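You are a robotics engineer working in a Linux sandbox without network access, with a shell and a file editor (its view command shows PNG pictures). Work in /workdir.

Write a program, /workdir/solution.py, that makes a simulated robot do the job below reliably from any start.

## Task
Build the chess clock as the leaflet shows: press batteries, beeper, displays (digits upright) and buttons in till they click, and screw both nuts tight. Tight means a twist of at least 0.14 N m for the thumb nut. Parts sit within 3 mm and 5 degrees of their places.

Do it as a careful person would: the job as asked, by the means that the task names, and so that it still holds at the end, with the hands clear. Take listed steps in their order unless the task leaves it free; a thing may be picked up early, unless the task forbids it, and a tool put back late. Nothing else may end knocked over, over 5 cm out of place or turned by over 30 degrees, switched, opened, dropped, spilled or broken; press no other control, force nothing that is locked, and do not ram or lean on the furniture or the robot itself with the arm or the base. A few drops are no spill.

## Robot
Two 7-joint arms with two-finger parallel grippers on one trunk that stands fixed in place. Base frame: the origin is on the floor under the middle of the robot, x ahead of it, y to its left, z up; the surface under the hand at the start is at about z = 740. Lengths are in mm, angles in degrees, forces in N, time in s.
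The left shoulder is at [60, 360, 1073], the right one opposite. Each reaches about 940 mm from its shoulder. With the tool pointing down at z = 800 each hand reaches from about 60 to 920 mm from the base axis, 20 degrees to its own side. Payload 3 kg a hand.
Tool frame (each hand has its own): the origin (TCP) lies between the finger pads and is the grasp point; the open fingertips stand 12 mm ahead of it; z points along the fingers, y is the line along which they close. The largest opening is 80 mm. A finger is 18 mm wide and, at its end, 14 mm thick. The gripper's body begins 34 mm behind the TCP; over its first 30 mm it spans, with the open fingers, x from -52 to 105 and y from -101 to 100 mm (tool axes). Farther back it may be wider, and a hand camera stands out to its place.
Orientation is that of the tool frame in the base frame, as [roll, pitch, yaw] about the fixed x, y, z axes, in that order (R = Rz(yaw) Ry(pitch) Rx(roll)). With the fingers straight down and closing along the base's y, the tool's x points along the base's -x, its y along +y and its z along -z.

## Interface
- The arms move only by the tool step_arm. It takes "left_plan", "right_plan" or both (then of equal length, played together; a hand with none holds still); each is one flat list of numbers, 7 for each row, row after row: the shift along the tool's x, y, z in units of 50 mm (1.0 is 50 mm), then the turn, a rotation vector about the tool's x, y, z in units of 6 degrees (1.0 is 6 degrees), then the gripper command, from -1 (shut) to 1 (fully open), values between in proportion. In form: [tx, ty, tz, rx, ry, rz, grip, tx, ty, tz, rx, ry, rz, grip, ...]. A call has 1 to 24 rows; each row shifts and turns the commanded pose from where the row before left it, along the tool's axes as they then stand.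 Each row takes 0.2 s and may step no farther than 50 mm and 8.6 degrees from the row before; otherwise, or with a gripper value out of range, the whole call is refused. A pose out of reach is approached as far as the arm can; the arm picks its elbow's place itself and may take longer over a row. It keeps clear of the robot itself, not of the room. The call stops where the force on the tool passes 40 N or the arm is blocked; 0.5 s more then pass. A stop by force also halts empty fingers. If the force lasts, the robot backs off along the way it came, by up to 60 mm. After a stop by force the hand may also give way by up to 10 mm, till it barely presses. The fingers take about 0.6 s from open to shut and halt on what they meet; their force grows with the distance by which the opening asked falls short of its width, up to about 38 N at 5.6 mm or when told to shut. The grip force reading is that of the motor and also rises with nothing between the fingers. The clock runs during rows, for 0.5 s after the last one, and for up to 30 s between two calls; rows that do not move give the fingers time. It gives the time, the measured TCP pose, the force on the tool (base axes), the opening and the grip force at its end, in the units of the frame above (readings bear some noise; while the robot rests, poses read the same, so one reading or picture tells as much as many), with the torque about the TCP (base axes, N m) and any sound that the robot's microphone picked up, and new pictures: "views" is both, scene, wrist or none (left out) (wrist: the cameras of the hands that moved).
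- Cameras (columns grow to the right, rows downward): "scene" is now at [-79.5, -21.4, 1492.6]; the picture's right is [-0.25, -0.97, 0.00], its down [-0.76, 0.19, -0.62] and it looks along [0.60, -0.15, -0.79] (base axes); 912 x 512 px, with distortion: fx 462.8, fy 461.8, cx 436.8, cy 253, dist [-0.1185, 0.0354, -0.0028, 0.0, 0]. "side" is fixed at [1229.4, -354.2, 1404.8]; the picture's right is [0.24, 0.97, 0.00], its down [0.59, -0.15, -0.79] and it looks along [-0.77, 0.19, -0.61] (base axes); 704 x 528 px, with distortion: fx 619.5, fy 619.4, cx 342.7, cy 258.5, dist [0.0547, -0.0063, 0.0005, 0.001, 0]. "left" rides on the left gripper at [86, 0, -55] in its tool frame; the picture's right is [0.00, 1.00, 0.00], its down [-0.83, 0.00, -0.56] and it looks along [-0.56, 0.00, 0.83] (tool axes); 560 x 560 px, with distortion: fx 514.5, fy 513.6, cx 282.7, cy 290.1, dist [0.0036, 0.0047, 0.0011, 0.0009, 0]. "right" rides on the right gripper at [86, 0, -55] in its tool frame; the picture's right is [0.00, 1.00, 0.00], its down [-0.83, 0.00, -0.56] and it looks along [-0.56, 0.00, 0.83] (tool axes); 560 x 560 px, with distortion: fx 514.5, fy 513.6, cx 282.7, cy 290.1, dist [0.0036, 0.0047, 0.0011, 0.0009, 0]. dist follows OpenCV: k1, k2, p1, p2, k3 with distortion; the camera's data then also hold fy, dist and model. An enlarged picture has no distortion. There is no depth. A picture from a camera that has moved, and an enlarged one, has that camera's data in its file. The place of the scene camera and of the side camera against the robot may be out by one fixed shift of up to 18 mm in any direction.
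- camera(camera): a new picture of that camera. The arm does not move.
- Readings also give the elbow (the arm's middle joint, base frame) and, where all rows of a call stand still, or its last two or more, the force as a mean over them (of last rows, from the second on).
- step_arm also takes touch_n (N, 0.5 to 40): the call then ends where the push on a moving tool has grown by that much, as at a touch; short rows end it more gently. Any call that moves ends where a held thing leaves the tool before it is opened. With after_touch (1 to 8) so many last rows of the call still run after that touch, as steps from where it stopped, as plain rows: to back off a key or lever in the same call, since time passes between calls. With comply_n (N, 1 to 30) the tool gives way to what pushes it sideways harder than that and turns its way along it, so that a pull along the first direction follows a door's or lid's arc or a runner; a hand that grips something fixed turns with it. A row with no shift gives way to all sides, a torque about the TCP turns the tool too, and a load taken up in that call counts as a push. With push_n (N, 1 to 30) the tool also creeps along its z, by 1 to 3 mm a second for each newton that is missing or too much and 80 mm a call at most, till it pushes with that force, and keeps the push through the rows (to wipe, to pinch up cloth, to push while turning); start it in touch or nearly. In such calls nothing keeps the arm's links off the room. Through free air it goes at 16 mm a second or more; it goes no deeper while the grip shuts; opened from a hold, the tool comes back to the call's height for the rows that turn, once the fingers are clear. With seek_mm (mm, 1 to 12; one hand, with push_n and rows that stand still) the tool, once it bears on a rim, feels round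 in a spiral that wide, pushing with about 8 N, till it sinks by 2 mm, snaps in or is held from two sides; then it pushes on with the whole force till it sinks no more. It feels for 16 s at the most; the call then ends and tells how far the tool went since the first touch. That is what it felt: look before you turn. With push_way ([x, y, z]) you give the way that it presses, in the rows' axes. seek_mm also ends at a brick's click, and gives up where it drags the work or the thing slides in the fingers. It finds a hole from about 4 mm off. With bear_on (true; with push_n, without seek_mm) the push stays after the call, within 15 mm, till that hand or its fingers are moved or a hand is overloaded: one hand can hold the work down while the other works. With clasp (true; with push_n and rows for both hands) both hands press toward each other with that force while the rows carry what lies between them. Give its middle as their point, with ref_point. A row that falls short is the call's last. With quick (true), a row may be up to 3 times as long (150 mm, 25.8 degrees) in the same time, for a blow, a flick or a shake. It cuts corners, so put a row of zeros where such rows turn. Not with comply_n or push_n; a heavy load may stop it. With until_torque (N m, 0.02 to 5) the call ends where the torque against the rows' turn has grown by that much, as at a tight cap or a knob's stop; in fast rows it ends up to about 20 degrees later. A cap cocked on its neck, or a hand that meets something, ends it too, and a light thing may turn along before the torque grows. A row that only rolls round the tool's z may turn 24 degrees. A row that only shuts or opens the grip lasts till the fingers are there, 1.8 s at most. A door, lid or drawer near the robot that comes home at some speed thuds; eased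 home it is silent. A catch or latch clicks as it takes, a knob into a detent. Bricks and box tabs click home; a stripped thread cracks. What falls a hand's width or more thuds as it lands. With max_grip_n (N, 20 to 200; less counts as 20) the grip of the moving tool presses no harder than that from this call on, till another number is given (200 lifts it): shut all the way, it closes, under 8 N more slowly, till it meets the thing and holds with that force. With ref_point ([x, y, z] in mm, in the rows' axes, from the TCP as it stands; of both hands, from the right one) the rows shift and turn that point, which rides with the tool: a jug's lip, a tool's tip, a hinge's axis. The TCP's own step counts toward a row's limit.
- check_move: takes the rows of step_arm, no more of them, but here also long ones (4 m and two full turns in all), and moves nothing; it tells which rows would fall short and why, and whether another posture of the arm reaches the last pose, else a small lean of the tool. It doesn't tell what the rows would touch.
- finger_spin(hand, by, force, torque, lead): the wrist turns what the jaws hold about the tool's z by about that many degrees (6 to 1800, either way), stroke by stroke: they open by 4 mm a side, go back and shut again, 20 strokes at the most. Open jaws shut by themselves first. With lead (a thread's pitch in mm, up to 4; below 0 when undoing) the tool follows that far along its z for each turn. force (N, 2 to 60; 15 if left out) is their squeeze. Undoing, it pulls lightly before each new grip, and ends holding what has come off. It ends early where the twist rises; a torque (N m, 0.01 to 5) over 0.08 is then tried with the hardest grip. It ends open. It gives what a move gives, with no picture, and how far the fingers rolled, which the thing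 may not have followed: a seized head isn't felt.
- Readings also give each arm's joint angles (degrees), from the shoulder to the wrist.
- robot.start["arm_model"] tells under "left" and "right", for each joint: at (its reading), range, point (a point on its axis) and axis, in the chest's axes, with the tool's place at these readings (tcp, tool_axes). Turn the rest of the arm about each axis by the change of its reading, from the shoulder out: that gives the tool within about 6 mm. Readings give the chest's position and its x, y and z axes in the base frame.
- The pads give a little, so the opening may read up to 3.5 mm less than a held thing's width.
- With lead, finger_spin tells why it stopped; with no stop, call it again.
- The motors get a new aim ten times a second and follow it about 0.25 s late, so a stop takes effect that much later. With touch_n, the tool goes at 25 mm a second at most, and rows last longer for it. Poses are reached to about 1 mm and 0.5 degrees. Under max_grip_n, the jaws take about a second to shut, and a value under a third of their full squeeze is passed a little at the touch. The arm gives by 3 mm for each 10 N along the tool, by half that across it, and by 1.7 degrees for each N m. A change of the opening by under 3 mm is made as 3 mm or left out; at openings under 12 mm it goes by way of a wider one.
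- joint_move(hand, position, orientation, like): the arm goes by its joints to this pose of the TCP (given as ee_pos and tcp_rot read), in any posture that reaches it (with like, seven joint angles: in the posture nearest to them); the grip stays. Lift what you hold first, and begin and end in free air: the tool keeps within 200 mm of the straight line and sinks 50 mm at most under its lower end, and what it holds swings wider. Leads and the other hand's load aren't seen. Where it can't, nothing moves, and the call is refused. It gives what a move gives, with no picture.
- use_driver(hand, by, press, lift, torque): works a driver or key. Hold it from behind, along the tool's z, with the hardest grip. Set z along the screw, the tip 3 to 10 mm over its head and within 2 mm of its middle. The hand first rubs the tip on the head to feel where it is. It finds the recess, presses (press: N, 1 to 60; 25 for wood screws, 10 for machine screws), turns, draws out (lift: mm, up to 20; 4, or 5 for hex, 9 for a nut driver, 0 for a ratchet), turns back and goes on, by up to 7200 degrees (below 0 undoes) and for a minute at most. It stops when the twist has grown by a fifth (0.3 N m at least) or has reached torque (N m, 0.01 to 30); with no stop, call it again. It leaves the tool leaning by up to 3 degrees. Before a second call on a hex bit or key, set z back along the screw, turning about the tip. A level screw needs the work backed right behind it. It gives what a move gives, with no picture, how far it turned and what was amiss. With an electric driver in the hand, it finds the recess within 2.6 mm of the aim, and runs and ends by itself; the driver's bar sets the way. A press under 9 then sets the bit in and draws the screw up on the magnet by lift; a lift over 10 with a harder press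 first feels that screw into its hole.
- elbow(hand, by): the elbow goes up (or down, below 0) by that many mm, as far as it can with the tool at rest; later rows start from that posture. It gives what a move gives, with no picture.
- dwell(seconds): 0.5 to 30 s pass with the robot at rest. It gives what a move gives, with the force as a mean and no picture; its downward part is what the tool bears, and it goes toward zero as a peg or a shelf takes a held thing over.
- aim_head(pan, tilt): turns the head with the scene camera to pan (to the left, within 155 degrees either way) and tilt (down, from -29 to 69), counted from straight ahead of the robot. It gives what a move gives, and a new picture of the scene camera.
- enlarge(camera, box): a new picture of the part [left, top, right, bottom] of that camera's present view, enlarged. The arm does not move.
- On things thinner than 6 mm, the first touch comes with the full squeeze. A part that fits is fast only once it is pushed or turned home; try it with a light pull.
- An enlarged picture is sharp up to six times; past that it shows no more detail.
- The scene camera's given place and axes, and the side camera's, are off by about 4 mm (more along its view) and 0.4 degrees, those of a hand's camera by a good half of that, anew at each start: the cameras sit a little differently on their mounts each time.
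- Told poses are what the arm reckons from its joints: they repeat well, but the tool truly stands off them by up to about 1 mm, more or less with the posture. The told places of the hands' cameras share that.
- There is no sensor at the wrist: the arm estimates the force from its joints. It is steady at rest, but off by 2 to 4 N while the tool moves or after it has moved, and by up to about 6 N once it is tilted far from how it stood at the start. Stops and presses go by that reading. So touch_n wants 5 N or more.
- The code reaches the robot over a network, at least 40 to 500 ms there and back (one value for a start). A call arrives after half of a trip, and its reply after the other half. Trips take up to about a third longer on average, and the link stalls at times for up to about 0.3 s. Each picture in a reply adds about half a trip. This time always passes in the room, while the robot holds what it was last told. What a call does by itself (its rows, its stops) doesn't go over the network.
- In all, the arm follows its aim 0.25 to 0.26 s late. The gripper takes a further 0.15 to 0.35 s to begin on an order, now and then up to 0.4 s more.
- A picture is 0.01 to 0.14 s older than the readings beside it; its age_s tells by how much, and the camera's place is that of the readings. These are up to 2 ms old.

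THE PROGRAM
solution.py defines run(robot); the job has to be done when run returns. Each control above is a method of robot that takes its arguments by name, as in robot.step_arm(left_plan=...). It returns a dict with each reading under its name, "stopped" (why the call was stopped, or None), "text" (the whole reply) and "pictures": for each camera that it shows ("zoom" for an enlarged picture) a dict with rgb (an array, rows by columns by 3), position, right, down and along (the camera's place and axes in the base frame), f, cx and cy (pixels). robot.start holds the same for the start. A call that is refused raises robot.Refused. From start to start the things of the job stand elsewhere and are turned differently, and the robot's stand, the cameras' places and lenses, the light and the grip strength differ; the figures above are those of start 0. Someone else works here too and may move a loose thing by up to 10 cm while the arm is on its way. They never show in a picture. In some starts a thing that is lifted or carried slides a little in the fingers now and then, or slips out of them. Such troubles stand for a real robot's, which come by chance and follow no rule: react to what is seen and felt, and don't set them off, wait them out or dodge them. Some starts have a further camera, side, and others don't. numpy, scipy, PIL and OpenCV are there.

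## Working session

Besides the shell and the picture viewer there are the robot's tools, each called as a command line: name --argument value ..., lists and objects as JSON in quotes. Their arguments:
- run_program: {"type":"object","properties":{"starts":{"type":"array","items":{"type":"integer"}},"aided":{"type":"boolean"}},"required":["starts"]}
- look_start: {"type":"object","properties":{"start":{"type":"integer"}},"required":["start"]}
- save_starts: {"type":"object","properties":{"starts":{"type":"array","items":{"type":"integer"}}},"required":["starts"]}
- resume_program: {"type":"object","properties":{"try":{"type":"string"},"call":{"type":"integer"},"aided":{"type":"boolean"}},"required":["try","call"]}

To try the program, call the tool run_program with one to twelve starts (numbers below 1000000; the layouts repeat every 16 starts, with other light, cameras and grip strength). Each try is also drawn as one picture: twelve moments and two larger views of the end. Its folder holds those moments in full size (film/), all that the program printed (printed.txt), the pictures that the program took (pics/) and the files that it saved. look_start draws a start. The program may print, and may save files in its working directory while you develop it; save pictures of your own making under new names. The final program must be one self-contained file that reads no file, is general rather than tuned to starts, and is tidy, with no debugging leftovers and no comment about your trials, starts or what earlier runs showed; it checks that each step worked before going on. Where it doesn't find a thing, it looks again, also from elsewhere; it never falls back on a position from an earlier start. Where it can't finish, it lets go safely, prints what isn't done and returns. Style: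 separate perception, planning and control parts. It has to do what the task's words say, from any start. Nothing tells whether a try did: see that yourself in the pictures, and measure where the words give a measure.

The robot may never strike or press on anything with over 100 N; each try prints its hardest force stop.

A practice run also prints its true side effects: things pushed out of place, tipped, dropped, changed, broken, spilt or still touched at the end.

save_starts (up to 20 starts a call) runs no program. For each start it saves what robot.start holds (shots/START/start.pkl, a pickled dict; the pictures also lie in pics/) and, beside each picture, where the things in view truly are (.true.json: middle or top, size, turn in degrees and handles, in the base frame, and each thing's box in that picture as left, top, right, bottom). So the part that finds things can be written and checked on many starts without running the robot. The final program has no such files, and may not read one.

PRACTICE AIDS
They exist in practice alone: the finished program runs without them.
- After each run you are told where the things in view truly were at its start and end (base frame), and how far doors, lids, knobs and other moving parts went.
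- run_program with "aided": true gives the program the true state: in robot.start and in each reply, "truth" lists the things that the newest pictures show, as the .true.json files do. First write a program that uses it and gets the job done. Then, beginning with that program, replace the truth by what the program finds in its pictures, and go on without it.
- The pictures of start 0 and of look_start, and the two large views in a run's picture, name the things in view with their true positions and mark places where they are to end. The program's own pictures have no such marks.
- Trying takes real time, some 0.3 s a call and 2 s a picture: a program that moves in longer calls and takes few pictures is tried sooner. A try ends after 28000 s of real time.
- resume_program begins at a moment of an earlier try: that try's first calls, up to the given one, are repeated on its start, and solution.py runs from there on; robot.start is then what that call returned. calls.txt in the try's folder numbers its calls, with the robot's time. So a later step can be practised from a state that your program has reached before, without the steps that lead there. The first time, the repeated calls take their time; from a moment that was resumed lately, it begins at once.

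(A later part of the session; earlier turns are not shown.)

```bash
cd /workdir && ls -la . src dev runs && wc -l src/*.py dev/*.py
```

```text
.:
total 72
drwxr-xr-x  9 agent agent  4096 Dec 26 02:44 .
drwxr-xr-x 22 root  root   4096 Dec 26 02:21 ..
drwxr-xr-x  2 agent agent  4096 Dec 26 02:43 dev
drwxr-xr-x  2 agent agent  4096 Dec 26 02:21 pics
drwxr-xr-x 23 agent agent  4096 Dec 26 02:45 runs
drwxr-xr-x 18 agent agent  4096 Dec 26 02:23 shots
-rw-r--r--  1 agent agent 29046 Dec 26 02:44 solution.py
drwxr-xr-x  2 agent agent  4096 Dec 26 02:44 src
drwxr-xr-x  3 agent agent  4096 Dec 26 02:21 start0
drwxr-xr-x  2 agent agent  4096 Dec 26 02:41 tmp

dev:
total 44
drwxr-xr-x 2 agent agent 4096 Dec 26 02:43 .
drwxr-xr-x 9 agent agent 4096 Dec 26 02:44 ..
-rw-r--r-- 1 agent agent 2206 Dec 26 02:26 base.py
-rw-r--r-- 1 agent agent 2720 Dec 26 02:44 collect.py
-rw-r--r-- 1 agent agent  505 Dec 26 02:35 core.py
-rw-r--r-- 1 agent agent 5648 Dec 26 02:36 measure.py
-rwxr-xr-x 1 agent agent  111 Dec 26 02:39 mk.sh
-rw-r--r-- 1 agent agent 2542 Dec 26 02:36 models0.py
-rw-r--r-- 1 agent agent  745 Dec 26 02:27 mont.py
-rw-r--r-- 1 agent agent  899 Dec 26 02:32 rect.py

runs:
total 92
drwxr-xr-x 23 agent agent 4096 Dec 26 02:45 .
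drwxr-xr-x  9 agent agent 4096 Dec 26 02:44 ..
drwxr-xr-x  4 agent agent 4096 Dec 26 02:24 002_start5
drwxr-xr-x  4 agent agent 4096 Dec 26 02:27 003_start4
drwxr-xr-x  4 agent agent 4096 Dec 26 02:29 004_start4
drwxr-xr-x  4 agent agent 4096 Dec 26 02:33 005_start6
drwxr-xr-x  4 agent agent 4096 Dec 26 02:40 006_start4
drwxr-xr-x  4 agent agent 4096 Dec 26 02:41 007_start4
drwxr-xr-x  4 agent agent 4096 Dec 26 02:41 008_start4
drwxr-xr-x  4 agent agent 4096 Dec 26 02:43 009_start16
drwxr-xr-x  4 agent agent 4096 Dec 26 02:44 009_start17
drwxr-xr-x  4 agent agent 4096 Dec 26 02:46 010_start16
drwxr-xr-x  4 agent agent 4096 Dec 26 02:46 010_start18
drwxr-xr-x  4 agent agent 4096 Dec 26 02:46 010_start19
drwxr-xr-x  4 agent agent 4096 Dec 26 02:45 010_start21
drwxr-xr-x  4 agent agent 4096 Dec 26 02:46 010_start23
drwxr-xr-x  4 agent agent 4096 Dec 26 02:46 010_start24
drwxr-xr-x  4 agent agent 4096 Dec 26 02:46 010_start25
drwxr-xr-x  4 agent agent 4096 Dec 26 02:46 010_start26
drwxr-xr-x  4 agent agent 4096 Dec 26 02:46 010_start27
drwxr-xr-x  4 agent agent 4096 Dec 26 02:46 010_start28
drwxr-xr-x  4 agent agent 4096 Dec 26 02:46 010_start29
drwxr-xr-x  4 agent agent 4096 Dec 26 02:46 010_start30

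src:
total 44
drwxr-xr-x 2 agent agent 4096 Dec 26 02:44 .
drwxr-xr-x 9 agent agent 4096 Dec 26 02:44 ..
-rw-r--r-- 1 agent agent  393 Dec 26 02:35 00_head.py
-rw-r--r-- 1 agent agent 3153 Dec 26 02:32 10_geometry.py
-rw-r--r-- 1 agent agent 5667 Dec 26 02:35 20_shape.py
-rw-r--r-- 1 agent agent 7071 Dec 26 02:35 30_view.py
-rw-r--r-- 1 agent agent 4082 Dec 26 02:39 50_kin.py
-rw-r--r-- 1 agent agent 5960 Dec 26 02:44 60_control.py
   15 src/00_head.py
  105 src/10_geometry.py
  112 src/20_shape.py
  149 src/30_view.py
   81 src/50_kin.py
  148 src/60_control.py
   41 dev/base.py
   46 dev/collect.py
    9 dev/core.py
   88 dev/measure.py
   38 dev/models0.py
   10 dev/mont.py
   15 dev/rect.py
  857 total
```

```bash
cd /workdir && cat src/00_head.py src/10_geometry.py src/20_shape.py src/30_view.py
```

```text
"""Builds the chess clock of the leaflet with a two-armed robot.

Lengths are in mm, angles in degrees, forces in N.  The file has five parts: geometry,
shapes (what the parts look like), perception, planning and control; the job itself is
at the end.
"""

import itertools

import cv2
import numpy as np
from scipy.optimize import least_squares
from scipy.spatial.transform import Rotation


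# ======================================================================================
# Geometry
# ======================================================================================

X_AXIS, Y_AXIS, Z_AXIS = np.eye(3)


def unit(v):
    v = np.asarray(v, float)
    return v / np.maximum(np.linalg.norm(v, axis=-1, keepdims=True), 1e-9)


def turn(rotvec):
    """Rotation matrix of a rotation vector in degrees."""
    return Rotation.from_rotvec(np.asarray(rotvec, float), degrees=True).as_matrix()


def turn_of(rot):
    """Rotation vector, in degrees, of a rotation matrix."""
    return Rotation.from_matrix(rot).as_rotvec(degrees=True)


def angle_between(a, b):
    return float(np.degrees(np.arccos(np.clip(unit(a) @ unit(b), -1.0, 1.0))))


def wrap(angle, period=360.0):
    return (angle + period / 2) % period - period / 2


def heading(v):
    return float(np.degrees(np.arctan2(v[1], v[0])))


def level(angle):
    """Horizontal unit vector with the given heading."""
    return np.array([np.cos(np.radians(angle)), np.sin(np.radians(angle)), 0.0])


def shortest_turn(a, b):
    """The smallest rotation that takes direction a to direction b."""
    axis = np.cross(unit(a), unit(b))
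    if np.linalg.norm(axis) < 1e-9:
        axis = np.cross(a, X_AXIS if abs(unit(a)[0]) < 0.9 else Y_AXIS)
    return turn(unit(axis) * angle_between(a, b))


class Pose:
    """A rigid transform: position p and rotation matrix R."""

    def __init__(self, p=(0, 0, 0), rot=None):
        self.p = np.array(p, float)
        self.R = np.eye(3) if rot is None else np.array(rot, float)

    def __matmul__(self, other):
        return Pose(self.R @ other.p + self.p, self.R @ other.R)

    def __call__(self, points):
        return np.asarray(points, float) @ self.R.T + self.p

    def __repr__(self):
        return f"at {np.round(self.p, 1)}, turned {self.yaw:.1f}, tilted {self.tilt:.1f}"

    def inverse(self):
        return Pose(-self.R.T @ self.p, self.R.T)

    def shifted(self, shift):
        return Pose(self.p + np.asarray(shift, float), self.R)

    def lifted(self, height):
        return self.shifted([0, 0, height])

    def advanced(self, distance):
        """Shifted along its own z."""
        return self.shifted(self.R[:, 2] * distance)

    def nudged(self, step):
        """Shifted by step[:3] and turned about its own origin by step[3:] (outer axes)."""
        return Pose(self.p + step[:3], turn(step[3:]) @ self.R)

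    def offset_from(self, other):
        """The step for which other.nudged(step) is this pose."""
        return np.r_[self.p - other.p, turn_of(self.R @ other.R.T)]

    def towards(self, other, share):
        return self.nudged(other.offset_from(self) * share)

    @property
    def yaw(self):
        return heading(self.R[:, 0])

    @property
    def tilt(self):
        return angle_between(self.R[:, 2], Z_AXIS)


def flat_pose(p, yaw):
    return Pose(p, turn([0, 0, yaw]))


def tool_axes(yaw, lean=0.0):
    """Fingers down. At yaw 0 the hand camera is nearest the robot; lean raises the camera."""
    return turn([0, 0, yaw]) @ np.diag([-1.0, 1.0, -1.0]) @ turn([0, lean, 0])


# ======================================================================================
# Shapes: the edges and the bulk of every part, each in its own frame
# ======================================================================================


class Shape:
    """Sampled edges to match against pictures, and simple solids that hide what lies behind."""

    def __init__(self, spacing):
        self.spacing = spacing
        self.points, self.tangents = np.zeros((0, 3)), np.zeros((0, 3))
        self.curve_of = np.zeros(0, int)
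        self.flanks = []                    # x, y, (radius, z), (radius, z)
        self.boxes = np.zeros((0, 2, 3))    # lowest and highest corner
        self.rods = np.zeros((0, 5))        # x, y, radius, lowest z, highest z

    def _curve(self, points, tangents):
        number = self.curve_of.max(initial=-1) + 1
        self.points = np.vstack([self.points, points])
        self.tangents = np.vstack([self.tangents, tangents])
        self.curve_of = np.r_[self.curve_of, np.full(len(points), number)]

    def _shares(self, length):
        count = max(2, int(round(length / self.spacing)))
        return (np.arange(count) + 1.0) / (count + 1)

    def line(self, a, b):
        a, b = np.array(a, float), np.array(b, float)
        shares = self._shares(np.linalg.norm(b - a))
        self._curve(a + shares[:, None] * (b - a), np.tile(unit(b - a), (len(shares), 1)))

    def rect(self, x, y, length, width, z, corner=0.0):
        dx, dy = length / 2, width / 2
        for side in (-1, 1):
            self.line([x - dx + corner, y + side * dy, z], [x + dx - corner, y + side * dy, z])
            self.line([x + side * dx, y - dy + corner, z], [x + side * dx, y + dy - corner, z])

    def ring(self, x, y, radius, z):
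        count = max(12, int(2 * np.pi * radius / self.spacing))
        angles = np.arange(count) * 2 * np.pi / count
        cos, sin, zero = np.cos(angles), np.sin(angles), np.zeros(count)
        self._curve(np.c_[x + radius * cos, y + radius * sin, zero + z], np.c_[-sin, cos, zero])

    def bulk(self, x, y, length, width, low, high):
        corners = [[x - length / 2, y - width / 2, low], [x + length / 2, y + width / 2, high]]
        self.boxes = np.concatenate([self.boxes, [corners]])

    def uprights(self, x, y, length, width, low, high):
        for sx, sy in itertools.product((-0.5, 0.5), repeat=2):
            self.line([x + sx * length, y + sy * width, low], [x + sx * length, y + sy * width, high])

    def block(self, x, y, length, width, low, high, foot=False):
        self.bulk(x, y, length, width, low, high)
        self.rect(x, y, length, width, high)
        self.uprights(x, y, length, width, low, high)
        if foot:
            self.rect(x, y, length, width, low)

    def lathe(self, x, y, profile, rings=None):
        """A solid of revolution from (radius, z) corners, z rising; rings picks visible rims."""
        for index, (radius, z) in enumerate(profile):
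            if rings is None or index in rings:
                self.ring(x, y, radius, z)
        for (r0, z0), (r1, z1) in zip(profile, profile[1:]):
            if z1 > z0:
                self.rods = np.vstack([self.rods, [x, y, min(r0, r1), z0, z1]])
            if z1 - z0 > 1.5:
                self.flanks.append((x, y, (r0, z0), (r1, z1)))

    def edges(self, eye):
        """Points, tangents and curve numbers of all edges, with the flanks' outlines from eye."""
        points, tangents, curves = [self.points], [self.tangents], [self.curve_of]
        number = self.curve_of.max(initial=-1)
        for x, y, (r0, z0), (r1, z1) in self.flanks:
            sight = eye - [x, y, z0]
            slope = (r1 - r0) / (z1 - z0)
            cosine = (r0 + slope * sight[2]) / max(np.hypot(sight[0], sight[1]), 1e-6)
            shares = self._shares(z1 - z0)[:, None]
            for side in (-1, 1):
                number += 1
                if abs(cosine) < 0.9:
                    out = level(heading(sight) + side * np.degrees(np.arccos(cosine)))
                    a, b = [x, y, z0] + r0 * out, [x, y, z1] + r1 * out
                    points.append(a + shares * (b - a))
                    tangents.append(np.tile(unit(b - a), (len(shares), 1)))
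                    curves.append(np.full(len(shares), number))
        return np.vstack(points), np.vstack(tangents), np.concatenate(curves)

    def blocks(self, eye, points, reach=1.0, skin=0.12):
        """Which rays from eye to reach times the way to points pass through the bulk."""
        rays = points - eye
        rays = np.where(np.abs(rays) < 1e-9, 1e-9, rays)
        hit = np.zeros(len(points), bool)
        if len(self.boxes):
            near = (self.boxes[None, :, 0] + skin - eye) / rays[:, None]
            far = (self.boxes[None, :, 1] - skin - eye) / rays[:, None]
            enter, leave = np.minimum(near, far).max(2), np.maximum(near, far).min(2)
            hit |= (np.maximum(enter, 0) < np.minimum(leave, reach)).any(1)
        if len(self.rods):
            start = eye[:2] - self.rods[:, :2]
            a = (rays[:, :2] ** 2).sum(1)[:, None]
            b = rays[:, :2] @ start.T
            square = b * b - a * ((start ** 2).sum(1) - (self.rods[:, 2] - skin) ** 2)
            root = np.sqrt(np.maximum(square, 0))
            near = (self.rods[:, 3] + skin - eye[2]) / rays[:, 2:]
            far = (self.rods[:, 4] - skin - eye[2]) / rays[:, 2:]
            enter = np.maximum((-b - root) / a, np.minimum(near, far))
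            leave = np.minimum((-b + root) / a, np.maximum(near, far))
            hit |= (np.maximum(enter, 0) < np.minimum(leave, reach)).any(1)
        return hit


# ======================================================================================
# Perception: pictures and the fitting of shapes to them
# ======================================================================================


class View:
    """An undistorted picture with its camera; correction is the camera's error on its mount."""

    def __init__(self, picture, correction=None):
        self.focal = np.array([picture["f"], picture.get("fy", picture["f"])], float)
        self.centre = np.array([picture["cx"], picture["cy"]], float)
        self.rgb = np.ascontiguousarray(picture["rgb"])
        if "dist" in picture:
            matrix = np.diag([*self.focal, 1.0])
            matrix[:2, 2] = self.centre
            self.rgb = cv2.undistort(self.rgb, matrix, np.array(picture["dist"], float))
        self.size = np.array(self.rgb.shape[1::-1])
        self.told = camera_pose(picture)
        self.camera = self.told @ (correction or Pose())
        self.smooth = cv2.GaussianBlur(self.rgb.astype(np.float32), (0, 0), 0.8)
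        self.screens = []                   # (shape, pose) of things that hide parts of the view

    def project(self, points):
        local = self.camera.inverse()(points)
        return local[..., :2] / np.maximum(local[..., 2:], 1e-3) * self.focal + self.centre

    def rays(self, pixels):
        flat = (np.asarray(pixels, float) - self.centre) / self.focal
        return np.concatenate([flat, np.ones_like(flat[..., :1])], -1) @ self.camera.R.T

    def at_height(self, pixels, z):
        rays = self.rays(pixels)
        return self.camera.p + rays * ((z - self.camera.p[2]) / rays[..., 2:])

    def depth(self, points):
        return (np.asarray(points, float) - self.camera.p) @ self.camera.R[:, 2]

    def scale(self, point):
        """Pixels per mm at that point."""
        return float(self.focal[0] / max(self.depth(point), 1.0))

    def contains(self, pixels, margin=0.0):
        return ((pixels >= margin) & (pixels <= self.size - 1 - margin)).all(-1)

    def hidden(self, points, skin=-0.6):
        covered = np.zeros(len(points), bool)
        for shape, pose in self.screens:
            inverse = pose.inverse()
            covered |= shape.blocks(inverse(self.camera.p), inverse(points), skin=skin)
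        return covered


def camera_pose(picture):
    axes = np.array([picture["right"], picture["down"], picture["along"]], float).T
    left, _, right = np.linalg.svd(axes)
    return Pose(picture["position"], left @ right)


def sample(image, pixels):
    """Bilinear values of an image at a two-dimensional array of pixel places."""
    pixels = pixels.astype(np.float32)
    return cv2.remap(image, pixels[..., 0], pixels[..., 1], cv2.INTER_LINEAR,
                     borderMode=cv2.BORDER_REPLICATE)


class Edges:
    """The edge points of a shape that a view shows, and where the picture has their edges."""

    def __init__(self, view, shape, pose):
        self.view = view
        eye = pose.inverse()(view.camera.p)
        points, tangents, curves = shape.edges(eye)
        pixels = view.project(pose(points))
        along = view.project(pose(points + 0.1 * tangents)) - pixels
        keep = view.contains(pixels, 4) & (np.linalg.norm(along, axis=1) > 0.025 * view.scale(pose.p))
        keep[keep] = ~shape.blocks(eye, points[keep]) & ~view.hidden(pose(points[keep]))
        self.points, self.curves, self.pixels = points[keep], curves[keep], pixels[keep]
        self.normals = unit(along[keep]) @ np.array([[0.0, 1.0], [-1.0, 0.0]])
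        self.found = np.zeros(len(self.points))
        self.weights = np.zeros(len(self.points))

    def __len__(self):
        return len(self.points)

    def select(self, keep):
        for name in ("points", "curves", "pixels", "normals", "found", "weights"):
            setattr(self, name, getattr(self, name)[keep])

    def keep_outline(self, shape, pose):
        """Keeps the points on the shape's outline, with their normals pointing outward."""
        inverse, view = pose.inverse(), self.view
        step = 0.8 * view.scale(pose.p)
        solid = [shape.blocks(inverse(view.camera.p),
                              inverse(view.camera.p + view.rays(self.pixels + side * step * self.normals)),
                              reach=np.inf) for side in (1, -1)]
        self.normals[solid[0]] *= -1
        self.select(solid[0] != solid[1])

    def _profiles(self, image, offsets, breadth):
        sideways = self.normals[:, ::-1] * [1, -1]
        line = self.pixels[:, None] + offsets[None, :, None] * self.normals[:, None]
        return sum(sample(image, line + shift * sideways[:, None])
                   for shift in (-breadth, 0, breadth)) / 3

    def match_colour(self, likeness, reach):
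        """Finds along each outward normal where the part's colour ends."""
        if not len(self):
            return
        offsets = np.linspace(-reach, reach, 41)
        profile = self._profiles(likeness, offsets, 1.0)
        depth = 4
        sums = np.pad(np.cumsum(profile, 1), ((0, 0), (1, 0)))
        drop = (2 * sums[:, depth:-depth] - sums[:, :-2 * depth] - sums[:, 2 * depth:]) / depth
        places = (offsets[depth - 1:-depth] + offsets[depth:len(offsets) - depth + 1]) / 2
        best = (drop * np.exp(-0.7 * (places / reach) ** 2)).argmax(1)
        self.found = places[best]
        self.weights = np.clip((drop[np.arange(len(best)), best] - 0.2) / 0.3, 0, 1)

    def match_contrast(self, reach):
        """Finds along each normal the clearest step in the picture."""
        if not len(self):
            return
        pitch = max(0.5, reach / 12)
        count = int(np.ceil(reach / pitch)) + 3
        offsets = np.arange(-count, count + 1) * pitch
        profile = self._profiles(self.view.smooth, offsets, 1.5)
        slope = np.linalg.norm(profile[:, 4:] - profile[:, :-4], axis=2)
        middle, places = slope[:, 1:-1], offsets[3:-3]
        peak = (middle >= slope[:, :-2]) & (middle > slope[:, 2:])
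        best = (peak * np.sqrt(middle) * np.exp(-(places / reach) ** 2)).argmax(1)
        rows = np.arange(len(best))
        before, top, after = slope[rows, best], slope[rows, best + 1], slope[rows, best + 2]
        bend = np.minimum(before - 2 * top + after, -1e-6)
        self.found = places[best] + pitch * np.clip((before - after) / (2 * bend), -0.5, 0.5)
        self.weights = peak[rows, best] * np.clip((top - 4.0) / 14.0, 0, 1)

    def misses(self, pose):
        """How far, in pixels, the edges at this pose lie from those found."""
        return ((self.view.project(pose(self.points)) - self.pixels) * self.normals).sum(1) - self.found

    def slopes(self, pose):
        """Change of the misses with a nudge of the pose."""
        view, world = self.view, pose(self.points)
        local = view.camera.inverse()(world)
        scaled = self.normals * view.focal / local[:, 2:]
        gradient = np.c_[scaled, -(scaled * local[:, :2]).sum(1) / local[:, 2]] @ view.camera.R.T
        return np.c_[gradient, np.radians(np.cross(world - pose.p, gradient))]
```

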